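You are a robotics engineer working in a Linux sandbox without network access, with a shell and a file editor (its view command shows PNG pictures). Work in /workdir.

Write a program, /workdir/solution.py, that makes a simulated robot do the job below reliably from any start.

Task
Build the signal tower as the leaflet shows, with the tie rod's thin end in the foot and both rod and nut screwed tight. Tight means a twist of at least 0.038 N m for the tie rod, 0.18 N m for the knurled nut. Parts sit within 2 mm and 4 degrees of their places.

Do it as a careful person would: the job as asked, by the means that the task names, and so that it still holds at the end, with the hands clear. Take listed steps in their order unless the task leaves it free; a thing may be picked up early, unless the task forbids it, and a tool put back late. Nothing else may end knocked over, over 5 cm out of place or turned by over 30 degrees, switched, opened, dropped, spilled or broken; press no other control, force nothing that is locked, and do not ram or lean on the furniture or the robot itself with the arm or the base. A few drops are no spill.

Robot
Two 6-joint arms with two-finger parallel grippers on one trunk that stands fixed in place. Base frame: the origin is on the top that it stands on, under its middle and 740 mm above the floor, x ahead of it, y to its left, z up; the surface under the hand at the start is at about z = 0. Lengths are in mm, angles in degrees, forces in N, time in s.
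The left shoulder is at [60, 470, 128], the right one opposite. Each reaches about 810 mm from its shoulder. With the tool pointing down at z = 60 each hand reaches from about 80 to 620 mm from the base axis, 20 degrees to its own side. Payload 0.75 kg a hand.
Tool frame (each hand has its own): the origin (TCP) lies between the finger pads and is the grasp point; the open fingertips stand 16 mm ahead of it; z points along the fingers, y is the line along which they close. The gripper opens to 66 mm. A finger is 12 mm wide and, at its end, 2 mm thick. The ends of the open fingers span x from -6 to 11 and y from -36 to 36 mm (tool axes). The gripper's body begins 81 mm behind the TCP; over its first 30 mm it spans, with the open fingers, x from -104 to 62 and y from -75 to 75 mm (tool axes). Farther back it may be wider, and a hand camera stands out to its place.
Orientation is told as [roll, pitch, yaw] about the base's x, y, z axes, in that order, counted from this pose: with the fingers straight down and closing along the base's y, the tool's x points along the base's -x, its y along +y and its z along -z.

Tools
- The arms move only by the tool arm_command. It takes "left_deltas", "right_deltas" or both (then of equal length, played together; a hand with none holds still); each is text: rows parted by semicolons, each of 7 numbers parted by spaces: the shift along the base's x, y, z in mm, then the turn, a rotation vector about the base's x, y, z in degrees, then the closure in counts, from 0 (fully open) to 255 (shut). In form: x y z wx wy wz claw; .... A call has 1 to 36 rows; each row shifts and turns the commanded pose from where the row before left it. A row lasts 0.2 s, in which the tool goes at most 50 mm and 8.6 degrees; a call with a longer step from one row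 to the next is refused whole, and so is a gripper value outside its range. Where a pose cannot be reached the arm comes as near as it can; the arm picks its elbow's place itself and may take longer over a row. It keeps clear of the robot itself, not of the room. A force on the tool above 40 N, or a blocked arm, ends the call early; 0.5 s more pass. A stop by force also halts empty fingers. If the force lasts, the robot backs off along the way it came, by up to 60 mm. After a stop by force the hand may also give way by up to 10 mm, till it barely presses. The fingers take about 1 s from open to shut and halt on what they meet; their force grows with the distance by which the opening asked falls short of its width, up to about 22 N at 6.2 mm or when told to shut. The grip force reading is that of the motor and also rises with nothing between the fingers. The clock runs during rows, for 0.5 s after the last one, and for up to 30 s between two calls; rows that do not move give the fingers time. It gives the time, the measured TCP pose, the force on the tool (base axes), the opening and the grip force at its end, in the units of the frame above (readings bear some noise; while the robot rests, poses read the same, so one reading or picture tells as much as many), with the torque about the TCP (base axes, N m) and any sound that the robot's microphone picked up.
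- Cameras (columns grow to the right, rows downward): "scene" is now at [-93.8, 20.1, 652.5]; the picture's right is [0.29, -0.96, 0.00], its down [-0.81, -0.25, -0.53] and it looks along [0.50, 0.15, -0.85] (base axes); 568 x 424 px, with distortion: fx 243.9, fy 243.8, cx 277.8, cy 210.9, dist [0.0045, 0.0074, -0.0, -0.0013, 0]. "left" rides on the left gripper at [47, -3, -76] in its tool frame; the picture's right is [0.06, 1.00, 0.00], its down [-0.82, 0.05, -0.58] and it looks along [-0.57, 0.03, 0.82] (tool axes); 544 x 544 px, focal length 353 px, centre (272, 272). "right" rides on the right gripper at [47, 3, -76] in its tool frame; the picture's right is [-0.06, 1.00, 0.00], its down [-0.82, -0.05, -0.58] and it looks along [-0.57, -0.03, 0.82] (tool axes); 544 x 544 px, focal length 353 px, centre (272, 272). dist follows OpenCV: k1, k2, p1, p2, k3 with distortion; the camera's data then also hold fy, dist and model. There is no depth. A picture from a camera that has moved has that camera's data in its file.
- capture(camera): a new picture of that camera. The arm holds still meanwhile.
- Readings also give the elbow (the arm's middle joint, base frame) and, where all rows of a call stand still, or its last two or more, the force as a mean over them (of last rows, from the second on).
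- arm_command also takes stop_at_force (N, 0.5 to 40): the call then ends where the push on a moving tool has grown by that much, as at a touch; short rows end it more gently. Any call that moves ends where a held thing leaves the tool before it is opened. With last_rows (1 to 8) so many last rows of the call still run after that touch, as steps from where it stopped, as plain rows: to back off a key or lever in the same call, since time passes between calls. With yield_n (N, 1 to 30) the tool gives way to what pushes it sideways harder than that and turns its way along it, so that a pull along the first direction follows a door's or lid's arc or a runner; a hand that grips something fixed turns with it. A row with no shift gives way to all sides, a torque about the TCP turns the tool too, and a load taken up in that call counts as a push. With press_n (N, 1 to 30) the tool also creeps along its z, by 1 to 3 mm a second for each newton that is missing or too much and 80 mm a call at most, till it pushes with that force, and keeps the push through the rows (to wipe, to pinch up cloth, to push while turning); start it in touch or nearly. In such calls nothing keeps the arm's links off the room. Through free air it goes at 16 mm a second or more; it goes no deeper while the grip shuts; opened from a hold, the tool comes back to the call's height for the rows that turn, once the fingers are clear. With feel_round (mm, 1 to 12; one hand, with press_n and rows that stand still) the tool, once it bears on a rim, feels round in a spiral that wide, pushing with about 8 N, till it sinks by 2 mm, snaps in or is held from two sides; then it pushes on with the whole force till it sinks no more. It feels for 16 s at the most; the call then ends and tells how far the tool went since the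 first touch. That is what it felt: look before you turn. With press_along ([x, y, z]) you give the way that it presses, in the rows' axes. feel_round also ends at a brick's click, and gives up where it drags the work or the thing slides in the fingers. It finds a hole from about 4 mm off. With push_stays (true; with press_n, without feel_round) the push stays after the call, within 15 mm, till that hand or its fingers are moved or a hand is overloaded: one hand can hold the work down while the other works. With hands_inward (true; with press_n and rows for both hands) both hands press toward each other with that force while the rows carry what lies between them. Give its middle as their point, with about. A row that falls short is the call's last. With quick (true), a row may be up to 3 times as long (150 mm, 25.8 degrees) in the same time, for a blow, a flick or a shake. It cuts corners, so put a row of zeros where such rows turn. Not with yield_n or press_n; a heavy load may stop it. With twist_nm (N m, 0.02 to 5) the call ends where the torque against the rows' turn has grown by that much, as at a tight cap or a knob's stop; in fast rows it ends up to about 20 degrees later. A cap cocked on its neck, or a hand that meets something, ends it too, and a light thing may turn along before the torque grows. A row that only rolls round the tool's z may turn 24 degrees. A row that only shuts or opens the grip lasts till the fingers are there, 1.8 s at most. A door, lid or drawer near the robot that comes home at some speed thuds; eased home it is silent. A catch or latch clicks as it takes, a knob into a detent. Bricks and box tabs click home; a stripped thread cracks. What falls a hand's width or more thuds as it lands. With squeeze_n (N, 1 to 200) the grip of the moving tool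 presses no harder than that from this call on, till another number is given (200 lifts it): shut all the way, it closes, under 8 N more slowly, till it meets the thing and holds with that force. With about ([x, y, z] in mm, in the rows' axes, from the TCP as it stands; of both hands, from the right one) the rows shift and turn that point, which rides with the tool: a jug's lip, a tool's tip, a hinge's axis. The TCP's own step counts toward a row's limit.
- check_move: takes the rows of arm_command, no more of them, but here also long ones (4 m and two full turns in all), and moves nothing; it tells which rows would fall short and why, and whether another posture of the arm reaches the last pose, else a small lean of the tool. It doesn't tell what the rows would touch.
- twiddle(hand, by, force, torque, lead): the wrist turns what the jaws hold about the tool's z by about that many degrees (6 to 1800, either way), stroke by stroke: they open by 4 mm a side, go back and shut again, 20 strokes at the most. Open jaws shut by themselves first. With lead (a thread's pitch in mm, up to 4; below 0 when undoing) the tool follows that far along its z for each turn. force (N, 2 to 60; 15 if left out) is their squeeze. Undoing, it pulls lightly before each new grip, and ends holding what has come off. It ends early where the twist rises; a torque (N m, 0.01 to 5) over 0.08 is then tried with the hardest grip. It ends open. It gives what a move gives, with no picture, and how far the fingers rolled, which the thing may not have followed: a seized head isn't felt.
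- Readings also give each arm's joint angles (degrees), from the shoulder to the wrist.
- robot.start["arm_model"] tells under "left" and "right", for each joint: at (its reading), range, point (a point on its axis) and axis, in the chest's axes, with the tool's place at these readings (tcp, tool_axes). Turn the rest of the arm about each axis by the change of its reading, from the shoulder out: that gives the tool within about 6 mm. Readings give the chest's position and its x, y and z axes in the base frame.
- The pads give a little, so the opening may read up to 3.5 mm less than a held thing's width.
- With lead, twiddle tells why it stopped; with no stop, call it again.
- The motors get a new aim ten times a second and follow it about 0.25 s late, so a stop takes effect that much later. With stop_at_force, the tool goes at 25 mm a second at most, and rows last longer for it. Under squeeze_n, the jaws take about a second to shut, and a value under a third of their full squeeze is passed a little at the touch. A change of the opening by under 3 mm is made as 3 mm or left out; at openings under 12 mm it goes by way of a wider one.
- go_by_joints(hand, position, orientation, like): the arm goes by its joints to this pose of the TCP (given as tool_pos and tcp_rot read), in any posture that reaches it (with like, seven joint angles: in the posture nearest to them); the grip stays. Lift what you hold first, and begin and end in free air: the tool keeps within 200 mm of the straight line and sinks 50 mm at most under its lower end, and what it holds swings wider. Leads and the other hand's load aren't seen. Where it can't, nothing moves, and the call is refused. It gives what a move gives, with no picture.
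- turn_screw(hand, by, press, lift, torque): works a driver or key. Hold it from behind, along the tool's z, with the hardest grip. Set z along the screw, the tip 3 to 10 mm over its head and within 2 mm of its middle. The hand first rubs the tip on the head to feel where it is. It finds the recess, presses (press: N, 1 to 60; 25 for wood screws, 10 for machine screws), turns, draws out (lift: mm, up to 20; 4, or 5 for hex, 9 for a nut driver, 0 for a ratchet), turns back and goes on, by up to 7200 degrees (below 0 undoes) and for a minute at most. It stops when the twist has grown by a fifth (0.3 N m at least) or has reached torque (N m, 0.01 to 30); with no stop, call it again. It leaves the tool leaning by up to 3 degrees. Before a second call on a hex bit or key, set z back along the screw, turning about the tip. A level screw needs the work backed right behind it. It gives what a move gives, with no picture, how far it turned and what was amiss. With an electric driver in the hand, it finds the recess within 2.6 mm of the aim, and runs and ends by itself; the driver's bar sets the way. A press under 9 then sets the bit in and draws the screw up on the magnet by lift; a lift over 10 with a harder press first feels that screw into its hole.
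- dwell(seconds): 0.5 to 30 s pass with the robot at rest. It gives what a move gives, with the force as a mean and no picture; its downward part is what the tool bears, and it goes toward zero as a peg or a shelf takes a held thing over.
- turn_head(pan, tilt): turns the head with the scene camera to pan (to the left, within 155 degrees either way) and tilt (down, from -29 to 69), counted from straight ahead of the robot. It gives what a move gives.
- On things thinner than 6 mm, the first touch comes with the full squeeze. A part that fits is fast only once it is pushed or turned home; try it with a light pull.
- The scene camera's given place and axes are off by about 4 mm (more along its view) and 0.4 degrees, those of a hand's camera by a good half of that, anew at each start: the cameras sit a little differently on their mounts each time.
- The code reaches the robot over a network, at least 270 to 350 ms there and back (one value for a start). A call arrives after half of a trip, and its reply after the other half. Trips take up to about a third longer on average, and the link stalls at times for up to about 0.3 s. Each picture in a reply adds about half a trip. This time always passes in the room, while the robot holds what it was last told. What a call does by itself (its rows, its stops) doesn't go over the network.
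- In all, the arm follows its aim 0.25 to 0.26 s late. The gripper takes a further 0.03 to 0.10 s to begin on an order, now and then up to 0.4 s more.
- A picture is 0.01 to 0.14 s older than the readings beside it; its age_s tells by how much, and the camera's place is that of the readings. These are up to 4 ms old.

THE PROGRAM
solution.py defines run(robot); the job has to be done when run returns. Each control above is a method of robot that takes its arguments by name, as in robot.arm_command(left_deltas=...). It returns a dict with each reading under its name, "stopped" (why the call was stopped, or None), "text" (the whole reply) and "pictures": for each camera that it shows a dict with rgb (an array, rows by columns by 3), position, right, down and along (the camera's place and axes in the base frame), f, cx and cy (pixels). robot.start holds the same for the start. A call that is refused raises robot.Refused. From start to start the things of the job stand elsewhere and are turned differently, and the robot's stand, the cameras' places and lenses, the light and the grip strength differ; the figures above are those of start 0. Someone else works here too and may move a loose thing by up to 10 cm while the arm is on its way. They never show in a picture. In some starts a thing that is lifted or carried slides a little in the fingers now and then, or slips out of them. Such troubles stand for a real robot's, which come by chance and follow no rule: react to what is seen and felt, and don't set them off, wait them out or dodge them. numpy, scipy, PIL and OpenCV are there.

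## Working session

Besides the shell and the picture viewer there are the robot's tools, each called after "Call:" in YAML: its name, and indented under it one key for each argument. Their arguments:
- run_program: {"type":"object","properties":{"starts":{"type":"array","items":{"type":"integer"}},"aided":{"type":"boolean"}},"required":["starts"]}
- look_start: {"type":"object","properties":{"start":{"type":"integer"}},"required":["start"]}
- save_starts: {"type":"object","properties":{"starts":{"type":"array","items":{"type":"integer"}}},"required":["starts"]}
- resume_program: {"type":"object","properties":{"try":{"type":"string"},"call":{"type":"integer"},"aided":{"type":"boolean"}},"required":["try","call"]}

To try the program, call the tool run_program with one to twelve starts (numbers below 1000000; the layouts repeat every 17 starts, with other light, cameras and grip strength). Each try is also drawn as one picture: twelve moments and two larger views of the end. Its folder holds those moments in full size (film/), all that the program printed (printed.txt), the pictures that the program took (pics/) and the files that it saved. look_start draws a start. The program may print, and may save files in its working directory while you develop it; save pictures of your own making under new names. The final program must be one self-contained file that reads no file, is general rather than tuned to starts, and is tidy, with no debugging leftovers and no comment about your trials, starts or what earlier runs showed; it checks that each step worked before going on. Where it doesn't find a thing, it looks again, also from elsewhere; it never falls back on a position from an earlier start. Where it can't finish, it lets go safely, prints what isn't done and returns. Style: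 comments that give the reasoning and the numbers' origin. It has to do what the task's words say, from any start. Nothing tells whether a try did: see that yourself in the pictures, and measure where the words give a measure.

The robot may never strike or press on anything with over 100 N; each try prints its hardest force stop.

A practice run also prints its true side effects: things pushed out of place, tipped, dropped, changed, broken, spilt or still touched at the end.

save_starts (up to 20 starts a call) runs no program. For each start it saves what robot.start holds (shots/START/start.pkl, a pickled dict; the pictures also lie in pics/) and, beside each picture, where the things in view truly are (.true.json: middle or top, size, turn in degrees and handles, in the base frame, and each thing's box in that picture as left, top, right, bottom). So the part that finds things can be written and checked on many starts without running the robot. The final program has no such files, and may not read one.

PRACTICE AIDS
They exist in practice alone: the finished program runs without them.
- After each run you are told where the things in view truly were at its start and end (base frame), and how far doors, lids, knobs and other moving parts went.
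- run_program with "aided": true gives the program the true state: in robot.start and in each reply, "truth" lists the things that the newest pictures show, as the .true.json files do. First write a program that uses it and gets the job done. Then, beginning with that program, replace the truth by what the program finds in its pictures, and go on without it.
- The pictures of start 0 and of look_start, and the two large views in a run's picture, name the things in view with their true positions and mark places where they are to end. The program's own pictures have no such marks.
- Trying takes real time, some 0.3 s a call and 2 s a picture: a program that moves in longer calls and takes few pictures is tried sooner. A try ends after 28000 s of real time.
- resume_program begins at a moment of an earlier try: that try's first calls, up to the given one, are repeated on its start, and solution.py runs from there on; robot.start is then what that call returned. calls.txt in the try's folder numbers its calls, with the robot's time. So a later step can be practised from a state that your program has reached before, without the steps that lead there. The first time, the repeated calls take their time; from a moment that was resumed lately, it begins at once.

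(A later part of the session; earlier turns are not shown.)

```bash
cd /workdir; cat src/35_kit.py src/37_find.py src/40_room.py
```

```text
# ---------------------------------------------------------------------------------- the kit

# All sizes of the kit are measured in hand-camera pictures taken from many sides.
BOARD_TOP = 9.0
BOARD_HALF = np.array([140.0, 320.0])           # the wood; its short side runs along the board's x
MAT_HALF = np.array([134.0, 314.05])            # the blue mat on it
LINE_HALF = np.array([128.85, 308.8])           # the thin white line on the mat
SLOT = np.array([106.0, -178.0, 25.0])          # the middle of a rod that lies in the board's two wooden rests
RESTS_AT = [SLOT * [1, 1, 0] + Y * y for y in (52, -76)]
# The leaflet's corners, with 60 mm to spare on either side: it stands loose behind the board.
LEAFLET = np.array([(x, y, z) for x, z in ((172, 0), (275, 265), (370, 0)) for y in (-270, 270)], float)

FOOT = Shape([[(0, 0), (57.8, 0), (57.8, 14.6), (14, 17.6), (14, 33.5), (25, 33.5), (25.1, 54), (22, 54), (21.1, 52.8),
               (21.1, 47.6), (4.2, 47.6), (3, 46.5), (3, 35), (0, 35)]],
             [(57.82, 2), (57.84, 14.6), (25.1, 54), (21.1, 52.8), (21.07, 47.6), (3, 46.5), (25, 33.5)], [(25.05, 34, 53)])
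TIER = Shape([[(7, 0), (20, 0), (20.5, 6), (25, 6), (25, 33), (22, 33), (21, 32), (21, 27), (4.35, 27), (4.35, 3)]],
             [(25, 33), (20.96, 32), (16.85, 27.3), (7.3, 27.1), (4.35, 26.7), (25, 6.2), (20, 0)], [(25, 7, 32)])
BUZZER = Shape(TIER.sections, [(24.9, 33), (20.9, 32.1), (20.9, 27.2), (4.3, 26.75), (24.9, 6.2), (20, 0)], [(24.9, 7, 32)])
COVER = Shape([[(7, 0), (20, 0), (20.5, 5.7), (25, 5.7), (25.1, 15), (21, 19), (4.35, 19), (4.35, 3)]],
              [(21, 19), (25.1, 15), (25, 5.7), (4.1, 19), (20, 0)], [(25.05, 6, 15)])
NUT = Shape([[(4.2, 0), (8.5, 0), (8.5, 5), (12.6, 5), (12.6, 16), (4.2, 16)]],
            [(12.6, 16), (4.15, 16), (12.55, 5.2), (8.5, 0), (4.2, 0)], [(12.6, 6, 15), (8.5, 0.5, 4.5)])
ROD = Shape([[(0, 0), (1.7, 0), (2.85, 1.3), (2.85, 9), (4, 9), (4, 186.7), (3.8, 203.2), (3.1, 204), (0, 204)]],
            [(2.85, 1.3), (4, 9), (3.9, 186.7), (3.75, 203.2)], [(4, 10, 186), (2.85, 2, 8), (3.8, 188, 202)])

# The leaflet's order, and where each part's underside ends up above the foot's: the rod's shoulder
# comes down on the floor of the foot's recess, and each tier adds 27 mm.
SHAPES = {"rod": ROD, "buzzer": BUZZER, "white": TIER, "blue": TIER, "green": TIER, "orange": TIER, "red": TIER,
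          "cover": COVER, "nut": NUT}
SEATS = dict(zip(SHAPES, [38.6, 48, 75, 102, 129, 156, 183, 210.3, 229.3]))
HOLE = 47.6                                     # height of the floor in which the foot's thread begins
ROD_TOP = SEATS["rod"] + ROD.height
THREAD = 6.0                                    # both threads run down by six turns of 1 mm


def rectangle(half, height, step):
    """Points round a rectangle, and the outward normal at each."""
    points, normals = [], []
    for k in (0, 1):
        t = np.arange(-half[1 - k] + step, half[1 - k] - step / 2, step)
        for out in np.eye(3)[k] * np.array([[-1], [1]]):
            points.append(out * half[k] + t[:, None] * np.eye(3)[1 - k] + Z * height)
            normals.append(np.tile(out, (len(t), 1)))
    return np.vstack(points), np.vstack(normals)


def foot_outline(foot, eye):
    """Points where the foot's base borders on the mat as seen from the eye, and normals that lead off the mat."""
    out = circle(60)
    facing = out @ (eye - origin(foot)) > FOOT.radius
    return origin(foot) + out * FOOT.radius + Z * np.where(facing, 2, 14.6)[:, None], -out


def border_score(view, tones, poses, points, normals, width):
    """How well the mat ends at the points, for each of several camera poses."""
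    on, off = (view.project(points + k * width * normals, poses) for k in (-1, 1))
    step = np.clip(tones[view.index(off)] - tones[view.index(on)], -0.12, 0.12) / 0.12
    return ((step - 0.3) * (view.sees(on) & view.sees(off))).sum(-1)


def find_board(view):
    """The poses of the board and of the foot on it in a scene picture, good to a few millimetres."""
    tones = warmth(cv2.GaussianBlur(view.rgb, (0, 0), 1.5))

    def search(pose, points, normals, spans, width):
        grid = np.meshgrid(*[np.arange(-span, span + 1e-6, step) for span, step in spans])
        poses = pose @ shift(np.stack([grid[0].ravel(), grid[1].ravel(), 0 * grid[0].ravel()], 1)) @ turn(2, grid[2].ravel())
        scores = border_score(view, tones, inv(poses) @ view.pose, points, normals, width)
        return poses[scores.argmax()], scores.max() / len(points)

    border = rectangle(MAT_HALF, BOARD_TOP, 25)
    board, _ = search(shift([280, 0, 0]), *border, [(200, 20), (240, 20), (24, 4)], 20)
    board, board_score = search(board, *border, [(24, 4), (24, 4), (4, 1)], 10)
    board, _ = search(board, *rectangle(MAT_HALF, BOARD_TOP, 8), [(4, 1), (4, 1), (1, 0.2)], 3)
    foot = board @ shift(Z * BOARD_TOP)
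    foot, foot_score = search(foot, *foot_outline(np.eye(4), origin(inv(foot) @ view.pose)), [(84, 6), (264, 6), (0, 1)], 12)
    foot, _ = search(foot, *foot_outline(np.eye(4), origin(inv(foot) @ view.pose)), [(8, 1), (8, 1), (0, 1)], 5)
    return board, foot, min(board_score, foot_score)


def register(view, covariance, board, foot, rng):
    """Measure a hand camera's pose from the board's lines and, if given, the foot.

    view.pose and covariance tell what to expect. Returns the pose and its information matrix, or
    None where the picture shows too little of them.
    """
    expected, prior = view.pose, inv(covariance * 4)
    eye = origin(expected)

    def steep(points, normals):
        """Those points of the board that are seen from 30 degrees above it or more."""
        points, normals = apply(board, points), normals @ board[:3, :3].T
        keep = unit(eye - points)[:, 2] > 0.5
        return points[keep], normals[keep]

    borders = {"wood": steep(*rectangle(MAT_HALF, BOARD_TOP - 0.2, 6))}
    if foot is not None:
        borders["dark"] = foot_outline(foot, eye)
    points, normals = (np.concatenate(part)[::2] for part in zip(*borders.values()))
    borders["line"] = steep(*rectangle(LINE_HALF, BOARD_TOP, 6))
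    if view.sees(view.project(points)).sum() < 10:
        return None

    # Far off, the mat's colour leads the way: draw poses, keep the best and draw closer round them.
    x, spread = np.zeros(6), covariance * 2
    doubt = np.sqrt(np.trace(covariance[3:, 3:])) * 4.5 + np.sqrt(np.trace(covariance[:3, :3]))      # mm on the board
    tones = warmth(cv2.GaussianBlur(view.rgb, (0, 0), 1.5))
    for width in (w for w in (24, 16, 10, 6, 4, 3) if w < 1.5 * doubt):
        draws = rng.multivariate_normal(x, spread, 1000)
        scores = border_score(view, tones, expected @ twist(draws), points, normals, width)
        best = draws[np.argsort(np.einsum("ni,ij,nj->n", draws, prior, draws) - scores)[:40]]
        x, spread = best.mean(0), 1.5 * np.cov(best.T) + 0.03 * spread

    # The white line and the foot's rings have neighbours a few pixels off, so they come in last.
    trial = copy.copy(view)
    for reach in (14, 8, 5, 3, 2, 2):
        trial.pose = expected @ twist(x)
        matches = []
        for kind, (points, outward) in borders.items():
            if len(points) and kind != ("line" if reach > 3 else "dark"):
                seen, found, pixels, normals = trial.snap(points, np.cross(Z, outward), reach, kind)
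                # A true stretch of edge lies about equally far off at neighbouring points.
                off = ((pixels - trial.project(points)) * normals).sum(1)
                alike = sum(np.roll(found, k) & (np.abs(np.roll(off, k) - off) < 0.5 + reach / 10) for k in (-2, -1, 1, 2))
                matches.append((points, seen, found & (alike >= 2), pixels, normals))
        if foot is not None and reach <= 3:
            points, tangents = FOOT.edges(foot, trial, 6)
            matches.append((points, *trial.snap(points, tangents, reach)))
        points, seen, found, pixels, normals = (np.concatenate(m) for m in zip(*matches))
        points, pixels, normals = points[found], pixels[found], normals[found]
        x, r, H = descend(lambda x: ((view.project(points, expected @ twist(x)) - pixels) * normals).sum(1),
                          x, prior, max(reach / 2.5, 0.7))
    good = (np.abs(r) < 0.7).sum()
    if good < max(40, 0.45 * seen.sum(), 0.8 * found.sum()):
        return None
    return expected @ twist(x), H


# ---------------------------------------------------------------------------------- finding the parts

Part = collections.namedtuple("Part", "shape pose")

# How a part can rest, as (lean, number of headings): level, on the board's edge, on its side, upside down.
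RESTS = [(0, 1), (17, 6), (33, 10), (90, 60), (163, 6), (180, 1)]
# Hue, its tolerance and the least saturation; wood has the nut's hue and the mat the blue tier's, but paler.
COLOURS = {"red": (357, 13, 0.45), "orange": (23, 10, 0.58), "green": (138, 25, 0.35), "blue": (222, 14, 0.5), "nut": (45, 12, 0.5)}
# The coloured parts come first: their white insides would pass for a white part.
SEARCH_ORDER = [*COLOURS, "buzzer", "white", "cover", "rod"]
LOOKALIKES = {"white": "cover", "cover": "white"}
# The work top within the arms' reach as a map of 2 mm cells, at about the parts' mid height.
GRID = np.stack(np.meshgrid(np.arange(-60, 560, 2.0), np.arange(-520, 520, 2.0), [22.0]), -1)[:, :, 0]


def off_board(board, points):
    """How far the points lie outside the board's edge; < 0 on the board."""
    return (np.abs(apply(inv(board), points)[..., :2]) - BOARD_HALF).max(-1)


def floor(board, points):
    """The height of what lies under the points: the board or the table."""
    return np.where(off_board(board, points) < 0, BOARD_TOP, 0.0)


def colour_mask(view, name):
    """The free pixels that have the named part's colour."""
    hue, saturation, value = view.hsv
    if name in COLOURS:
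        middle, tolerance, least = COLOURS[name]
        mask = (np.abs(wrap(hue - middle)) < tolerance) & (saturation > least)
    else:
        mask = (saturation < 0.2) & ((value < 0.62 * view.brightness) == (name == "buzzer"))
    return mask.astype(np.float32) * view.free


def has_colour(view, name, pose):
    """Whether the named part's colour shows at this pose; a coloured tier may be mostly white from above."""
    inside = view.inside(SHAPES[name].hull(pose, -2))
    return (colour_mask(view, name) * inside).sum() > (0.22 if name in COLOURS else 0.65) * inside.sum() + 20


def likely_spots(view, names):
    """A few (name, likelihood, point) where these parts may lie: the colour is right, and edges run all ways."""
    pixels = view.project(GRID).astype(np.float32)
    free = view.sees(pixels)
    if not free.any():
        return
    x, y, width, height = cv2.boundingRect(free.astype(np.uint8))
    grid, pixels, free = (m[y:y + height, x:x + width] for m in (GRID, pixels, free))
    image, shown = cv2.remap(view.image, pixels, None, cv2.INTER_LINEAR), view.shows(grid)
    gx, gy = (cv2.Sobel(image, -1, *order, scale=1 / 8) for order in ((1, 0), (0, 1)))
    tensor = np.stack([(a * b).sum(2) for a, b in ((gx, gx), (gx, gy), (gy, gy))], -1)
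    strength = tensor[..., 0] + tensor[..., 2]
    tensor *= (free * strength / (strength ** 2 + 0.02 ** 4))[..., None]    # all edges over the grain count alike
    for name in names:
        sigma = SHAPES[name].radius / 3.5
        xx, xy, yy = cv2.split(cv2.GaussianBlur(tensor, (0, 0), sigma))
        colour = cv2.GaussianBlur(cv2.remap(colour_mask(view, name), pixels, None, cv2.INTER_LINEAR), (0, 0), sigma)
        likelihood = (xx + yy - np.hypot(xx - yy, 2 * xy)) * np.minimum(colour, 0.7) * shown
        for _ in range(3):
            row, column = np.unravel_index(likelihood.argmax(), likelihood.shape)
            if likelihood[row, column] > 0.1:
                yield name, likelihood[row, column], grid[row, column]
            cv2.circle(likelihood, (int(column), int(row)), int(3 * sigma), 0, -1)


def merit(view, name, pose, score):
    """How well a fit agrees with a picture: its score, how much of the edges at its place are its
    own, and how little of its colour lies beside it."""
    shape, own = SHAPES[name], np.zeros_like(view.free)
    own[view.index(view.project(shape.edges(pose, view, 2)[0]))] = 1
    own = cv2.dilate(own, cv2.getStructuringElement(cv2.MORPH_ELLIPSE, (7, 7)))
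    edges = view.edge_maps.max(0) * view.inside(shape.hull(pose, 1))
    colour = colour_mask(view, name) * view.inside(shape.hull(pose, 6)) * (name in COLOURS)
    stray = (colour * (1 - view.inside(shape.outline(pose)))).sum() / (colour.sum() + 1)
    return score + 0.8 * (edges * own).sum() / (edges.sum() + 1) - stray


def best_rest(name, view, point, board, earlier):
    """Try each way of resting near the point; returns the merit, score and pose of the best.

    earlier, a view or None, is asked as well: from two sides a lean or a flip shows best.
    """
    fits, shape, ground = [], SHAPES[name], floor(board, point[None])[0]
    for lean, count in RESTS:
        c, s = np.abs([np.cos(np.radians(lean)), np.sin(np.radians(lean))])
        middle = view.on_plane(view.project(point[None]), ground * (1 - s * c) + shape.radius * s * 0.9 + shape.height / 2 * c)[0]
        poses = shift(middle) @ turn(2, np.arange(count) * 360 / count) @ turn(1, lean) @ shift(-Z * shape.height / 2)
        for pose, score in locate(shape, poses, view, 1.1 * shape.radius, [3, 3, 3, 6], 2 + count // 12):
            merits = [merit(view, name, pose, score)]
            if earlier:
                merits.append(merit(earlier, name, *fit_shape(shape, pose, [earlier], [1.5, 1.5, 1.5, 1.5], (4, 2, 2))))
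            # A part leans only where its middle overhangs the board's edge, and is seldom not upright.
            lean = angle(axis_of(pose), Z)
            odd = 0.22 * (6 < lean % 90 < 84 and off_board(board, shape.middle(pose)[None])[0] < -6) + 0.04 * (lean > 60)
            fits.append((np.mean(merits) - odd, score, pose))
    return max(fits, key=lambda fit: fit[0])


def recognise(name, view, point, board, earlier=None):
    """The pose and score of the named part if it lies near the point; the score is 0 for its lookalike."""
    own, score, pose = best_rest(name, view, point, board, earlier)
    if score > 0.4 and name in LOOKALIKES and best_rest(LOOKALIKES[name], view, point, board, earlier)[0] > own:
        score = 0.0
    return pose, score


def find_rod_top(view, expected):
    """The middle of the standing rod's end face, an even disc 3 mm in radius, up to 2.5 mm from the expected pose."""
    image = view.flat(view.image, expected, (13, 13), 0.1)
    slope = np.sqrt(sum((cv2.Sobel(image, -1, *order, scale=1 / 8) ** 2).sum(2) for order in ((1, 0), (0, 1))))
    radius = np.hypot(*np.mgrid[-40:41, -40:41]) / 10
    rim, face = np.abs(radius - 3) < 0.2, radius < 2.5
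    template = (rim / rim.sum() - 1.5 * face / face.sum()).astype(np.float32)
    # The face may be lighter or darker than its chamfer, so all slopes over the grain count alike.
    votes = cv2.matchTemplate(slope / (slope + 0.003), template, cv2.TM_CCORR)
    return apply(expected, np.r_[(np.array(cv2.minMaxLoc(votes)[3]) - (len(votes) - 1) / 2) / 10, 0][None])[0]


def steel(view, board):
    """How much each pixel looks like the rod (0 to 1): grey on the mat, or darker or lighter than the table round it.

    Edges do not serve here: the shiny rod's highlights are sharper than its outline.
    """
    rgb = cv2.GaussianBlur(view.rgb, (0, 0), 0.7)
    pixels = np.indices(view.free.shape)[::-1].reshape(2, -1).T
    outside = off_board(board, view.on_plane(pixels, BOARD_TOP)).reshape(view.free.shape)
    tones, light = warmth(rgb), np.clip(rgb[..., 1], 0, 255).astype(np.uint8)
    mat = (outside < -8) & (view.free > 0)
    on_mat = (tones - np.median(tones[mat])) / 0.1 - 0.2 if mat.any() else 0
    on_table = np.abs(np.log((light + 10.0) / (cv2.medianBlur(light, 51) + 10.0))) / 0.3 - 0.2
    unlike = np.clip(on_mat * mat + on_table * (outside > 14), 0, 1) * (tones < 0.08)
    # What is hidden counts as half steel, so that a sliver of a finger next to its mask makes no rod.
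    return np.where(view.free, unlike, 0.5).astype(np.float32)


def match_rod(view, image, plane, headings, size, cell):
    """Lay the rod's outline on a map of the plane; returns the best match and the pose of the rod's middle, x along it."""
    x, y = np.meshgrid(np.arange(-108, 108.1, cell), np.arange(-10, 10.1, cell))
    corners = ROD.sections[0][1:-1]
    radius = np.interp(x + ROD.height / 2, corners[:, 1], corners[:, 0], left=-cell, right=-cell)
    body = np.clip((radius - np.abs(y)) / cell + 0.5, 0, 1)
    template = ((body * 1.7 - 0.7) / body.sum()).astype(np.float32)
    matches = []
    for frame in plane @ turn(2, headings):
        votes = cv2.matchTemplate(view.flat(image, frame, size, cell), template, cv2.TM_CCORR)
        _, best, _, at = cv2.minMaxLoc(votes)
        matches.append((best, frame @ shift(np.r_[(np.array(at) - (np.array(votes.shape[::-1]) - 1) / 2) * cell, 0])))
    return max(matches, key=lambda match: match[0])


def find_rod(view, board):
    """The lying rod's pose, how well it matches (0.8 in full view), and whether its thin end was told for sure."""
    image, middle = steel(view, board), view.on_plane(view.centre[None], 15)[0]
    _, pose = match_rod(view, image, shift(middle), np.arange(0, 180, 2.5), (620, 440), 2)

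    def at_height(height):
        return shift(view.on_plane(view.project(origin(pose)[None]), height)[0] - origin(pose)) @ pose

    slot = inv(board @ shift(SLOT)) @ at_height(SLOT[2])
    on_rests = abs(slot[0, 3]) < 6 and abs(slot[1, 3]) < 100 and abs(slot[0, 0]) < 0.06
    pose = at_height(SLOT[2] if on_rests else floor(board, origin(pose)[None])[0] + ROD.radius)
    (worse, _), (score, pose) = sorted((match_rod(view, image, pose, way + np.arange(-2, 2.1, 0.25), (240, 30), 0.5)
                                        for way in (0, 180)), key=lambda match: match[0])
    pose = pose @ turn(1, 90) @ shift(-Z * ROD.height / 2)
    # The thin end lacks about a hundredth of the outline's area, so half of that is a clear lead.
    ends = apply(pose, np.array([[0, 0, -6], [0, 0, ROD.height + 6]]))
    sure = score - worse > 0.003 and view.sees(view.project(ends)).all() and norm(ends - origin(view.pose)).max() < 380
    return pose, score, sure


# ---------------------------------------------------------------------------------- free space

def finger_corners(gap, side):
    """Corners of one finger's sections from tip to root, in the tool frame: (sections, 4, 3)."""
    #            z  x from  x to  thickness
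    sections = [(18, -3, 8, 3), (8, -6, 11, 6), (-3, -8, 12, 9), (-16, -14, 17, 13), (-30, -21, 23, 18),
                (-45, -29, 29, 23), (-62, -30, 30, 30), (-78, -30, 30, 36)]
    return np.array([[(x, side * (gap / 2 + y), z) for x in (low, high) for y in (0, thick)]
                     for z, low, high, thick in sections], float)


def hand_balls(gap):
    """Balls (x, y, z, radius) that cover the hand, in the tool frame."""
    fingers = np.vstack([finger_corners(gap, side).reshape(-1, 3) for side in (-1, 1)])
    rail = [(x, y, -93, 13) for x in (-12, 12) for y in np.linspace(-64, 64, 7)]
    camera = [(50, y, z, 8) for y in (-6, 6) for z in (-80, -90)] + [(34, 0, -92, 12)]
    bracket = [(x, y, z, 12) for y in (-11, 11) for x, z in ((-88, -106), (-93, -118), (-65, -104), (-40, -102))]
    motor = [(0, 0, z, 36) for z in (-125, -160, -200)]
    return np.vstack([np.c_[fingers, np.zeros(len(fingers))], rail, camera, bracket, motor])


def shape_balls(shape, pose):
    """Balls that cover a shape's outside."""
    if shape is ROD:
        points, radius = np.linspace(4, ROD.height - 4, 20)[:, None] * Z, ROD.radius
    else:
        a, radius = np.arange(10) * np.pi / 5, 2.0
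        ring = np.c_[np.cos(a), np.sin(a), 0 * a] * (shape.radius - radius)
        points = np.r_[ring + Z * radius, ring + Z * (shape.height - radius)]
    return np.c_[apply(pose, points), np.full(len(points), radius)]


def arm_balls(arm, q, gap, load=None):
    """Centres and radii of the balls that cover an arm and its load at joint angles q."""
    elbow, _, tool = arm.links(q)
    balls = hand_balls(gap) if load is None else np.r_[hand_balls(gap), load]
    forearm = apply(elbow, np.linspace(0, 250, 6)[:, None] * Z)
    upper = origin(arm.nominal_base) + (origin(elbow) - origin(arm.nominal_base))[..., None, :] * np.array([[0.5], [0.75]])
    return np.concatenate([apply(tool, balls[:, :3]), forearm, upper], -2), np.r_[balls[:, 3], [42] * 8]


def behind(points, eyes, pose, radius, height):
    """For each eye, which of the points an upright cylinder hides, or comes within 20 mm of hiding."""
    ray, foot = eyes[:, None] - points, origin(pose) - points
    share = (ray[..., :2] * foot[:, :2]).sum(-1) / ((ray[..., :2] ** 2).sum(-1) + 1e-9)
    share = np.clip(share, 0, np.clip((foot[:, 2] + height) / ray[..., 2], 0, 1))
    return norm((ray * share[..., None] - foot)[..., :2]) < radius + 20


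TOWER = ("base", "stack", "mast")               # the cylinders that stand for the tower in a Room


class Room:
    """What the arms must keep off: upright and lying cylinders by name, the table and the leaflet."""

    def __init__(self):
        self.board = None
        # The head's post rises from a foot at the base's origin.
        self.things = {"post foot": (np.eye(4), 62, 0, 70), "post": (along(np.zeros(3), [-0.1, 0, 1]), 32, 0, 700)}

    def put(self, name, shape, pose):
        self.things[name] = (pose, shape.radius, 0, shape.height)

    def distance(self, points, ignore=()):
        d = np.full(points.shape[:-1], np.inf)
        if "floor" not in ignore:
            d = points[..., 2] - floor(self.board, points)
        # The leaflet stands at least 15 mm behind the board; it is 420 mm wide and 265 mm high and
        # leans back by 25 degrees or more. It may stand off the middle, so room beside it counts less.
        x, y, z = np.moveaxis(apply(inv(self.board), points), -1, 0)
        front = (BOARD_HALF[0] + 15 - x) * np.cos(np.radians(25)) + z * np.sin(np.radians(25))
        d = np.minimum(d, np.maximum(front, np.maximum((np.abs(y) - 215) * 0.5, z - 270)))
        for name, (pose, radius, low, high) in self.things.items():
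            if name not in ignore:
                p = apply(inv(pose), points)
                out, off = np.hypot(p[..., 0], p[..., 1]) - radius, np.maximum(low - p[..., 2], p[..., 2] - high)
                d = np.minimum(d, np.hypot(np.maximum(out, 0), np.maximum(off, 0)) + np.minimum(np.maximum(out, off), 0))
        return d


def comfort(q):
    """Degrees to the nearest joint limit or singular posture; < 0 out of reach.

    The singular ones are the stretched elbow, the straight wrist and the wrist over the shoulder.
    """
    wrist_out = origin(chain(q * [0, 1, 1, 0, 0, 0])[1])[..., 0]
    singular = np.minimum(np.minimum(q[..., 2] - 14, q[..., 4] - 10), (wrist_out - 70) / 4)
    return np.nan_to_num(np.minimum(np.minimum(q - JOINT_MIN, JOINT_MAX - q).min(-1), singular), nan=-99)


JOINT_SWEEP = np.array([1, 1, 1, 0.5, 0.5, 0.3])        # the wrist's joints sweep less room than the others


def joint_line(a, b, step=2.0):
    return np.linspace(a, b, int(np.abs((b - a) * JOINT_SWEEP).max() / step) + 2)


def find_route(start, goal, clearance, rng):
    """The corners of a short way from start to goal whose straight legs stay clear, or None.

    It tries up to two corners, drawn at random round the two ends.
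    """
    ends = np.array([start, goal])
    room_at_ends, least_comfort = clearance(ends), min(2, comfort(ends).min() - 1)

    def free(a, b):
        """Whether the leg keeps 22 mm off everything, or less near an end that is itself closer."""
        qs = joint_line(a, b)
        need = np.minimum(22, (room_at_ends - 1.5 + norm((qs[:, None] - ends) * JOINT_SWEEP)).min(1))
        return (comfort(qs) > least_comfort).all() and (clearance(qs) >= need).all()

    def cost(route):
        legs = norm(np.diff(route, axis=0) * JOINT_SWEEP)
        return legs.sum() + 10 * (legs > 0).sum()           # a halt takes as long as some 10 degrees

    if free(start, goal):
        return [goal]
    for spread in (15, 25, 35):
        draws = ends[:, None] + rng.normal(size=(2, 80, 6)) * rng.uniform(3, spread, (2, 80, 1)) * [1, 1, 1, 1, 1, 0]
        outs, ins = ([end] + [q for q in near if free(end, q)] for end, near in zip(ends, draws))
        for route in sorted(([start, a, b, goal] for a in outs for b in ins), key=cost)[:400]:
            if free(route[1], route[2]):
                return [b for a, b in zip(route, route[1:]) if (a != b).any()]
    return None
```

```bash
cd /workdir; cat src/50_robot.py src/60_survey.py
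```

```text
# ---------------------------------------------------------------------------------- moving and looking

# Points whose hull hides what a finger hides in its own camera's picture; y counts from its pad.
FINGER_OUTLINE = np.array([(9, 0, 18), (-3, 0, 18), (-12, -1, -60), (-13, -1, -74), (26, -1, -40), (26, 45, -55), (-13, 45, -74)])


def tool_pose(point, heading, lean):
    """The tool at a point, leaning from straight down: its camera on top for lean > 0, below for
    lean < 0. The hand's back lies toward the heading for lean > 0. Arguments may be arrays."""
    return shift(point) @ turn(2, heading) @ turn(1, lean) @ POINTING_DOWN


def claw_for(gap):
    return int(round(255 * (1 - gap / 66)))


class Workplace:
    """The robot with what it knows about itself and about the room."""

    def __init__(self, robot):
        self.robot = robot
        self.rng = np.random.default_rng(0)
        self.arms = [Arm("left"), Arm("right")]
        self.room = Room()
        self.landmark = None                # the foot, as long as nothing has touched it
        self.hint = None                    # where to look first for a part that is missing
        self.casts = {camera: colour_cast(picture) for camera, picture in robot.start["pictures"].items()}
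        self.read(robot.start)
        self.open_views = {arm: self.hand_view(arm, robot.start["pictures"][arm.name]) for arm in self.arms}

    def read(self, reply):
        self.reply = reply
        for arm in self.arms:
            T = shift(np.array(reply[arm.name + "_tool_pos"], float))
            T[:3, :3] = Rotation.from_euler("xyz", reply[arm.name + "_tcp_rot"], degrees=True).as_matrix()
            arm.q = arm.read_joints(T @ POINTING_DOWN)
            arm.gap = reply[arm.name + "_finger_gap"]
        return reply

    def other(self, arm):
        return self.arms[arm is self.arms[0]]

    # ---- free space

    def clearance(self, arm, qs, gap=None, ignore=(), above=-np.inf):
        """The least distance of the arm from anything else, for each posture: with its load, or empty at a gap.

        With above, all up to that height counts as taken: a part may lie where it was not seen.
        """
        load = shape_balls(*arm.load) if arm.load and gap is None else None
        centres, radii = arm_balls(arm, qs, gap or arm.gap, load)
        least = (np.minimum(self.room.distance(centres, ignore), centres[..., 2] - above) - radii).min(-1)
        if "arm" not in ignore:
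            other = self.other(arm)
            theirs, their_radii = arm_balls(other, other.q, other.gap)
            for k in np.flatnonzero(cdist(centres[:, -9], theirs).min(1) < 450):
                least[k] = min(least[k], (cdist(centres[k], theirs) - radii[:, None] - their_radii).min())
        # The arm's own base is a block about 110 mm in radius, up to a little over the shoulder.
        own = centres[..., :-8, :] - origin(arm.nominal_base)
        return np.minimum(least, (np.maximum(norm(own[..., :2]) - 110, own[..., 2] - 40) - radii[:-8]).min(-1))

    def rate(self, arm, paths, gap, ignore=()):
        """The worth of each path of tool poses (paths, steps, 4, 4) for an open hand; -inf where it cannot be gone."""
        qs = arm.joints(paths)
        ease, worth = comfort(qs).min(1), np.full(len(paths), -np.inf)
        fit = (ease > 3) & (np.abs(np.diff(qs, axis=1)).max((1, 2)) < 60)
        if fit.any():
            qs = qs[fit]
            room = self.clearance(arm, qs, gap, ("arm", "floor", *ignore)).min(1)
            centres, radii = arm_balls(arm, qs, gap)
            height = (centres[..., 2] - radii - floor(self.room.board, centres)).min((1, 2))
            way = norm((qs[:, 0] - arm.q) * JOINT_SWEEP)
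            value = np.minimum(ease[fit], 25) + 2 * np.minimum(room, 18) + 3 * np.minimum(height, 4) - way / 12
            worth[fit] = np.where((room > 2.5) & (height > 0), value, -np.inf)
        return worth

    # ---- motion

    def command_joints(self, arm, q):
        """Set the commanded pose outright, so that it is known again; q must be near and in free air."""
        T = arm.resting(q)
        rpy = Rotation.from_matrix((T @ inv(POINTING_DOWN))[:3, :3]).as_euler("xyz", degrees=True)
        like = np.insert(q * [-arm.side, 1, 1, -arm.side, 1, -arm.side], 2, 0)     # the left arm counts three joints backward
        self.read(self.robot.go_by_joints(hand=arm.name, position=origin(T).tolist(), orientation=rpy.tolist(), like=like.tolist()))
        arm.command, arm.command_known = T, True

    def send(self, arm, poses, claw=None, **options):
        """Command nominal poses, a row each, and then the claw; returns why the robot stopped early, or None."""
        step = untwist(inv(arm.command) @ poses[0])
        lead_in = between(arm.command, poses[0], int(max(norm(step[:3]) / 45, norm(step[3:]) / 8)) + 1)[1:-1]
        steps = [(T, arm.claw) for T in [*lead_in, *poses]] + ([] if claw is None else [(poses[-1], claw)])
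        for first in range(0, len(steps), 36):
            rows = []
            for T, arm.claw in steps[first:first + 36]:
                row = np.r_[origin(T) - origin(arm.command), untwist(T @ inv(arm.command))[3:]]
                rows.append(" ".join(f"{v:.4f}" for v in row) + f" {arm.claw}")
                arm.command = T
            reply = self.read(self.robot.arm_command(**{arm.name + "_deltas": ";".join(rows)}, **options))
            if reply["stopped"]:
                # A stop leaves the command somewhere in the dead band round the pose reached.
                arm.command, arm.command_known = arm.resting(arm.q), False
            if arm.load and arm.gap < 1.4 * arm.load.shape.radius:
                arm.load, self.hint = None, origin(arm.tool())
                raise Slipped("the part slipped out of the fingers")
            if reply["stopped"]:
                return reply["stopped"]
        return None

    def follow(self, arm, qs, pace=40.0, **options):
        """Move through a dense line of postures at up to pace mm a row, easing in and out.

        Each joint is commanded ahead by its sag and by its dead band in the way it is going.
        """
        tools = chain(qs)[2]
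        steps = untwist(inv(tools[:-1]) @ tools[1:])
        # Rows may turn by 8.6 degrees; a margin is left for the lead that is added below.
        cost = np.maximum(norm(steps[:, :3]) / pace, np.maximum(norm(steps[:, 3:]), np.abs(np.diff(qs, axis=0)).max(1)) / 7)
        travelled = np.r_[0, np.cumsum(cost + 1e-6)]
        speeds = np.ones(int(travelled[-1] - 0.8) + 3 if travelled[-1] > 0.8 else 2)
        speeds[[0, -1]] = 0.4
        marks = np.r_[0, np.cumsum(speeds)] / speeds.sum() * travelled[-1]
        qs = np.stack([np.interp(marks, travelled, column) for column in qs.T], 1)
        sag, band = sag_and_friction(qs)
        # A joint at rest keeps its lead; one that rests with more than the usual lead needs that much.
        lead, aims = arm.read_joints(arm.command) - arm.q + sag[0], []
        for k in range(1, len(qs)):
            way = np.sign(qs[k] - qs[k - 1]) * (np.abs(qs[k] - qs[k - 1]) > 0.005)
            needed = np.clip(way * lead, band[k], band[k] + 0.6) if np.abs(qs[k] - qs[0]).max() < 8 else band[k]
            lead = np.where(way == 0, lead, way * needed)
            aims.append(qs[k] - sag[k] + lead)
        return self.send(arm, arm.nominal_base @ chain(np.array(aims))[2], **options)

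    def travel(self, arm, q):
        """Go to a posture through free air.

        Over a long way the robot's command drifts from the sum of the rows, so it is set anew at the end.
        """
        if np.isnan(q).any():
            raise Failed(f"the {arm.name} arm does not reach")
        if not arm.command_known:
            self.command_joints(arm, arm.q)
        route = find_route(arm.q, q, lambda qs: self.clearance(arm, qs, above=45), self.rng)
        if route is None:
            raise Failed(f"no free way for the {arm.name} arm")
        for corner in route:
            stop = self.follow(arm, joint_line(arm.q, corner, 1.0))
            if stop:
                raise Failed(f"the {arm.name} arm was stopped on its way: {stop}")
        self.command_joints(arm, q)

    def straight(self, arm, T, pace=20.0, **options):
        """Move the tool straight to T; returns why it stopped early, or None."""
        qs = arm.joints(between(arm.tool(), T, 30))
        if np.isnan(qs).any():
            raise Failed(f"the {arm.name} arm does not reach")
        return self.follow(arm, qs, pace, **options)

    def settle(self, arm, point, target, tolerance, height_tolerance=1.5, tries=8):
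        """Bring a point of the tool frame to the target, by the three big joints alone.

        The wrist's joints stick and then jump by half a degree, so they are left at rest; so is
        any big joint that need not move.
        """
        def place(q):
            return apply(arm.tool(np.r_[q, arm.q[3:]]), point[None])[0]

        for _ in range(tries):
            now, J = jacobian(place, arm.q[:3])
            error = target - now
            trace("   settle", error)  # dev
            if norm(error[:2]) < tolerance and abs(error[2]) < height_tolerance:
                return
            scale = 1 / np.array([tolerance, tolerance, height_tolerance])
            options = []
            for used in ([0], [1], [2], [0, 1], [0, 2], [1, 2], [0, 1, 2]):
                step = np.zeros(6)
                step[used] = np.linalg.lstsq(J[:, used] * scale[:, None], error * scale, rcond=None)[0]
                # A joint that moves comes to rest some 0.08 degrees off.
                cost = (((error - J @ step[:3]) * scale) ** 2).sum() + ((0.08 * J[:, used] * scale[:, None]) ** 2).sum()
                options.append((cost, step))
            self.follow(arm, np.array([arm.q, arm.q + min(options, key=lambda o: o[0])[1]]), 10)

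    def grip(self, arm, gap):
        """Open the fingers to a gap, or shut them with gap 0; returns the opening reached."""
        if claw_for(gap) != arm.claw:
            self.send(arm, [arm.resting(arm.q)], claw_for(gap))
        return arm.gap

    def park(self, arm):
        """Fold the arm up at its own side, out of the cameras' and the other arm's way."""
        q = np.array([-5 * arm.side, -25, 115, 0, 70, np.clip(arm.q[5], -120, 120)])
        if np.abs(q - arm.q).max() > 5:
            self.travel(arm, q)

    # ---- pictures

    def hand_view(self, arm, picture):
        """A hand camera's view, placed by the arm's model, with the fingers left out."""
        view = View(picture, self.casts[arm.name])
        view.q = arm.q
        view.pose = arm.camera(view.q, arm.errors)
        for side in (-1, 1):
            view.hide(apply(arm.tool(view.q), (FINGER_OUTLINE + Y * arm.gap / 2) * [1, side, 1]))
        view.free = cv2.erode(view.free, np.ones((7, 7), np.uint8))
        return view

    def look(self, arm):
        """A picture of the hand's camera; where it shows the board, it also refines the arm's model."""
        self.read(self.robot.dwell(seconds=0.5))            # the joints creep on for a moment after a move
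        view = self.hand_view(arm, self.robot.capture(camera=arm.name)["pictures"][arm.name])
        other = self.other(arm)
        centres, radii = arm_balls(other, other.q, other.gap)
        for group in (slice(0, -8), slice(-9, -2)):          # its hand, its forearm
            view.hide((centres[group, None] + (radii[group, None, None] + 8) * np.r_[np.eye(3), -np.eye(3)]).reshape(-1, 3))
        background = view.copy()
        for name, (pose, radius, low, high) in self.room.things.items():
            if self.landmark is None or name not in TOWER:
                background.hide(cylinder_hull(pose, radius + 2, low, high))
        if arm.load:
            background.hide(arm.load.shape.hull(arm.tool() @ arm.load.pose, 3))
        sighting = register(background, arm.expect_camera(view.q)[1], self.room.board, self.landmark, self.rng)
        view.registered = sighting is not None
        if view.registered:
            arm.learn(view.q, *sighting)
            view.pose = arm.camera(view.q, arm.errors)
        return view

    def viewpoints(self, arm, targets, near, far, slant):
        """Free postures whose camera looks at one of the targets from within slant degrees of straight above."""
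        count, draw = len(targets), self.rng.uniform
        cameras = (shift(targets) @ turn(2, draw(0, 360, count)) @ turn(1, 180 - slant * draw(0, 1, count) ** 0.5)
                   @ turn(2, draw(0, 360, count)) @ shift(-Z * draw(near, far, (count, 1))))
        qs = arm.joints(cameras @ inv(arm.seat()))
        qs = qs[comfort(qs) > 6]
        return qs[self.clearance(arm, qs, above=45) > 30]

    def watch(self, points, weights, near=240, far=340, slant=30):
        """Take the hand-camera picture that shows the most of the weighted points for the least travel."""
        options = []
        for arm in self.arms:
            if not arm.load:
                qs = self.viewpoints(arm, self.rng.choice(points, 500, p=weights / weights.sum()), near, far, slant)
                shown = self.open_views[arm].shows(points, arm.camera(qs, arm.errors))
                for pose, radius, _, high in (self.room.things[name] for name in ("post", *TOWER) if name in self.room.things):
                    shown &= ~behind(points, origin(arm.camera(qs, arm.errors)), pose, radius, high)
                worth = shown @ weights / weights.sum() * (1 - norm((qs - arm.q) * JOINT_SWEEP) / 600)
                options += [(w, arm, q) for w, q in zip(worth, qs)]
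        if not options:
            raise Failed("no hand is free to look")
        _, arm, q = max(options, key=lambda option: option[0])
        self.park(self.other(arm))
        self.grip(arm, 66)
        self.travel(arm, q)
        return self.look(arm)


# ---------------------------------------------------------------------------------- knowing where things are

class Survey(Workplace):
    """Keeps track of the tower and of the loose parts."""

    def __init__(self, robot):
        super().__init__(robot)
        self.tower = None                   # the pose of the foot's underside
        self.tower_is_lost = False          # whether the last look for it was in vain
        self.built = []                     # names of the parts that are on it
        self.done = []                      # and of those that are also screwed tight, if they need it
        self.turned = collections.Counter() # how far the rod and the nut have been turned
        self.twists = {}                    # and the twist that each of them took in the end
        self.parts = {}                     # the loose parts whose places are known, by name
        self.seen_in = {}                   # the view that last showed each of them
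        self.rod_is_sure = False            # whether the loose rod's thin end is known

    # ---- the tower

    def set_tower(self, point):
        self.tower = shift([*point[:2], BOARD_TOP])
        top = max([FOOT.height] + [SEATS[name] + SHAPES[name].height for name in self.built[1:8]])
        self.room.things.update(base=(self.tower, FOOT.radius, 0, 18), stack=(self.tower, TIER.radius + 1, 0, top))
        self.room.things.pop("mast", None)
        if self.built:
            self.room.things["mast"] = (self.tower, NUT.radius if "nut" in self.built else ROD.radius, 0, ROD_TOP + 10)

    def add(self, name):
        """Count a part as on the tower."""
        self.built.append(name)
        self.turned[name] = 0
        self.set_tower(origin(self.tower))

    def tower_shape(self):
        """The tower as far as it is built; the shiny rod and the nut, whose heights vary, are left out."""
        return Shape.stack([(FOOT, 0)] + [(SHAPES[name], SEATS[name]) for name in self.built[1:8]])

    def see_tower(self, view):
        """Measure the tower in a view and return its pose: it is loose, so a touch or a person may move it."""
        shape, spread = self.tower_shape(), [3, 3, 1, 0.2]
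        pose, score = fit_shape(shape, self.tower, [view], spread)
        for enough, steps in ((0.6, [0]), (0.45, np.arange(-90, 91, 30))):
            if score < enough:
                places = shift(np.array([(x, y, 0) for x in steps for y in steps])) @ self.tower
                pose, score = best_of([(pose, score)] + locate(shape, places, view, 20, spread))
        trace("tower", round(score, 2), origin(pose) - origin(self.tower), axis_of(pose)[:2] * 57.3)  # dev
        self.tower_is_lost = score < 0.4
        if self.tower_is_lost:
            raise Failed("the tower was not seen")
        moved = norm(origin(pose) - origin(self.tower))
        self.set_tower(origin(pose))
        if moved > 12:                                      # too far for the moves that were planned
            raise Failed(f"the tower stands {moved:.0f} mm from where it was")
        return pose

    def find_tower(self):
        """Look for the tower with a free hand, from high above the place where it stood."""
        points = origin(self.tower) + np.r_[circle(12) * 60, circle(12) * 120]
        self.see_tower(self.watch(points, np.ones(len(points)), 330, 410, 40))

    def is_seated(self, name, view):
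        """Whether the view shows the named part where it should be on the tower, rather than caught higher up."""
        shape, seat = SHAPES[name], SEATS[name] + THREAD * (name == "nut")
        (pose, score), (_, caught) = (locate(shape, [self.tower @ shift(Z * (seat + up))], view, 4, [2, 2, 1.5, 0.3])[0] for up in (0, 6))
        trace("seated", name, round(score, 2), round(caught, 2), has_colour(view, name, pose))  # dev
        return score > max(0.4, caught - 0.1) and has_colour(view, name, pose)

    def find_kit(self):
        """Find the board and the foot with the scene camera."""
        for pan, tilt in ((0, 62), (0, 50), (20, 58), (-20, 58)):
            self.read(self.robot.turn_head(pan=pan, tilt=tilt))
            board, foot, score = find_board(View(self.robot.capture(camera="scene")["pictures"]["scene"], self.casts["scene"]))
            if score > 0.25:
                return board, origin(foot)
        raise Failed("the board and the foot were not found")

    def calibrate(self, arm):
        """Look at the board from many postures until the arm's model is good; returns the views."""
        board, foot, side = origin(self.room.board), origin(self.tower), Y * arm.side
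        # First the board's far end and its near edge, which fix all six ways a camera can be off; then the foot.
        aims = [(board + 60 * X + 300 * side, 300, 20), (board - 120 * X + 300 * side, 300, 20), (board - 120 * X + 130 * side, 300, 20),
                (board + 70 * X + 130 * side, 300, 20), (foot, 240, 35), (foot, 200, 40), (foot, 260, 40)]
        views = []
        for target, distance, slant in aims * 2:
            qs = self.viewpoints(arm, np.tile(target, (600, 1)), 0.9 * distance, 1.1 * distance, slant)
            qs = qs[np.argsort(np.abs(qs - arm.q).max(1))[:40]]
            # The posture about which the model knows least, without going far for it.
            gains = [np.linalg.slogdet(arm.expect_camera(q)[1])[1] - np.abs(q - arm.q).max() / 25 for q in qs]
            if gains:
                self.travel(arm, qs[np.argmax(gains)])
                views.append(self.look(arm))
            for view in views:
                view.pose = arm.camera(view.q, arm.errors)
            if self.landmark is None and len(arm.sightings) >= 4 and target is foot:
                with contextlib.suppress(Failed):           # the next view of the foot will serve as well
                    self.see_tower(views[-1])
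                    self.set_tower(origin(fit_shape(FOOT, self.tower, views[2:], [2, 2, 0.05, 0.02])[0]))
                    self.landmark = self.tower
            if len(arm.sightings) >= len(aims) and self.landmark is not None:
                self.park(arm)
                return views
        raise Failed(f"the {arm.name} camera could not be calibrated on the board")

    def prepare(self):
        """Find the board, which fixes the frame of the whole job, calibrate both arms on it and find the parts."""
        self.landmark = None
        self.room.board = find_board(View(self.robot.start["pictures"]["scene"], self.casts["scene"]))[0]
        for arm in self.arms:
            self.park(arm)
        self.room.board, foot = self.find_kit()
        self.set_tower(foot)
        for k, point in enumerate(apply(self.room.board, np.array(RESTS_AT))):
            self.room.things[f"rest {k}"] = (along(point + Z * 20, X @ self.room.board[:3, :3].T), 8, -17, 17)
        views = [view for arm in self.arms for view in self.calibrate(arm)]
        self.landmark = None
        self.scan(views)
        self.search("rod", views)

    # ---- the loose parts

    def note(self, name, pose, view=None):
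        self.parts[name], self.seen_in[name] = Part(SHAPES[name], pose), view and self.uncluttered(view, name)
        self.room.put(name, *self.parts[name])
        trace("found", name, apply(inv(self.room.board), SHAPES[name].middle(pose)[None])[0], round(angle(axis_of(pose), Z)))  # dev

    def forget(self, name):
        if name in self.parts:
            self.hint = SHAPES[name].middle(self.parts.pop(name).pose)
            del self.room.things[name]

    def forget_all(self):
        for name in self.parts:
            del self.room.things[name]
        self.parts = {}

    def missing(self):
        return [name for name in SEARCH_ORDER if name not in self.parts and name not in self.built]

    def uncluttered(self, view, wanted=None):
        """A copy of the view without the robot, the leaflet, the tower and the known parts other than the wanted one."""
        view = view.copy()
        for name, (pose, radius, low, high) in self.room.things.items():
            if name != wanted and not name.startswith("rest"):
                for z in np.arange(low, high, 100.0):       # in pieces, as the top may lie behind the camera
                    view.hide(cylinder_hull(pose, radius + 2, z, min(z + 100, high)))
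        for arm in self.arms:
            view.hide(cylinder_hull(shift(origin(arm.nominal_base) * [1, 1, 0]), 112, 0, 130))
        view.hide(apply(self.room.board, LEAFLET))
        return view

    def scan(self, views):
        """Look through pictures for the parts that are missing."""
        board, names = self.room.board, [name for name in self.missing() if name != "rod"]
        spots = [(*spot, view) for view in views for spot in likely_spots(self.uncluttered(view), names)] if names else []
        for name in names:
            best = (0.6, None, None)
            for _, _, point, view in sorted((spot for spot in spots if spot[0] == name), key=lambda spot: -spot[1]):
                clear = self.uncluttered(view)
                if best[0] < 0.75 and clear.sees(clear.project(point[None]))[0]:
                    pose, score = recognise(name, clear, point, board)
                    middle = SHAPES[name].middle(pose)[None]
                    if score > best[0] and has_colour(clear, name, pose) and clear.sees(clear.project(middle))[0]:
                        best = (score, pose, view)
            if best[1] is not None:
                self.note(name, *best[1:])
        if "rod" not in self.built and not ("rod" in self.parts and self.rod_is_sure):
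            for view in reversed(views):
                pose, score, sure = find_rod(self.uncluttered(view, "rod"), board)
                if score > 0.4 and (sure or "rod" not in self.parts or len(views) == 1):
                    self.note("rod", pose, view)
                    self.rod_is_sure = sure
                    if sure:
                        break

    def search(self, name, views=()):
        """Look round until the named part is known, and the others too if a few looks will do: they are in the way."""
        points = GRID[::10, ::10].reshape(-1, 3)
        points = points[(self.room.distance(points, ("floor", *self.parts)) > 5) & (norm(np.abs(points[:, :2]) - SHOULDER[:2]) > 130)]
        weights = np.exp(-np.maximum(off_board(self.room.board, points), 0) / 60)
        if self.hint is not None:
            weights += 30 * np.exp(-(norm((points - self.hint)[:, :2]) / 100) ** 2)
        for view in views:
            weights[view.shows(points)] *= 0.1
        for attempt in range(20):
            if name == "rod" and name in self.parts and not self.rod_is_sure:
                # Only a part of it may have been seen, so look at its line well beyond both ends.
                line = apply(self.parts[name].pose, np.linspace(-40, ROD.height + 40, 15)[:, None] * Z)
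                view = self.watch(line, np.ones(len(line)), 230, 300, 20)
                self.forget(name)
            elif name not in self.parts or self.missing() and attempt < 8:
                view = self.watch(points, weights)
            else:
                return
            self.scan([view])
            weights[view.shows(points)] *= 0.1
            if attempt == 12 and name not in self.parts:    # another part may have been taken for it, or noted in its place
                self.forget_all()
        raise Failed(f"the {name} was not found")

    def confirm(self, name, view):
        """Measure a part anew in a close view; if it is no longer there, forget it and look for it in that view."""
        shape, pose = self.parts[name]
        middle, clear = shape.middle(pose), self.uncluttered(view, name)
        if shape is ROD:
            # This view does not show both ends, so only the rod's line is taken from it.
            seen, score, _ = find_rod(clear, self.room.board)
            way = axis_of(seen) * np.sign(axis_of(seen) @ axis_of(pose))
            now = origin(seen) + way * ((middle - origin(seen)) @ way)
            there = score > 0.2 and norm(now - middle) < 4 and angle(way, axis_of(pose)) < 3
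            seen = along(now - way * ROD.height / 2, way)
        else:
            seen, score = recognise(name, clear, middle, self.room.board, self.seen_in.pop(name))
            there = score > 0.45 and norm(shape.middle(seen) - middle) < 12
        trace("confirm", name, round(score, 2), shape.middle(seen) - middle, there)  # dev
        if there:
            self.note(name, seen, view)
        else:
            self.forget(name)
            self.scan([view])
        return there
```

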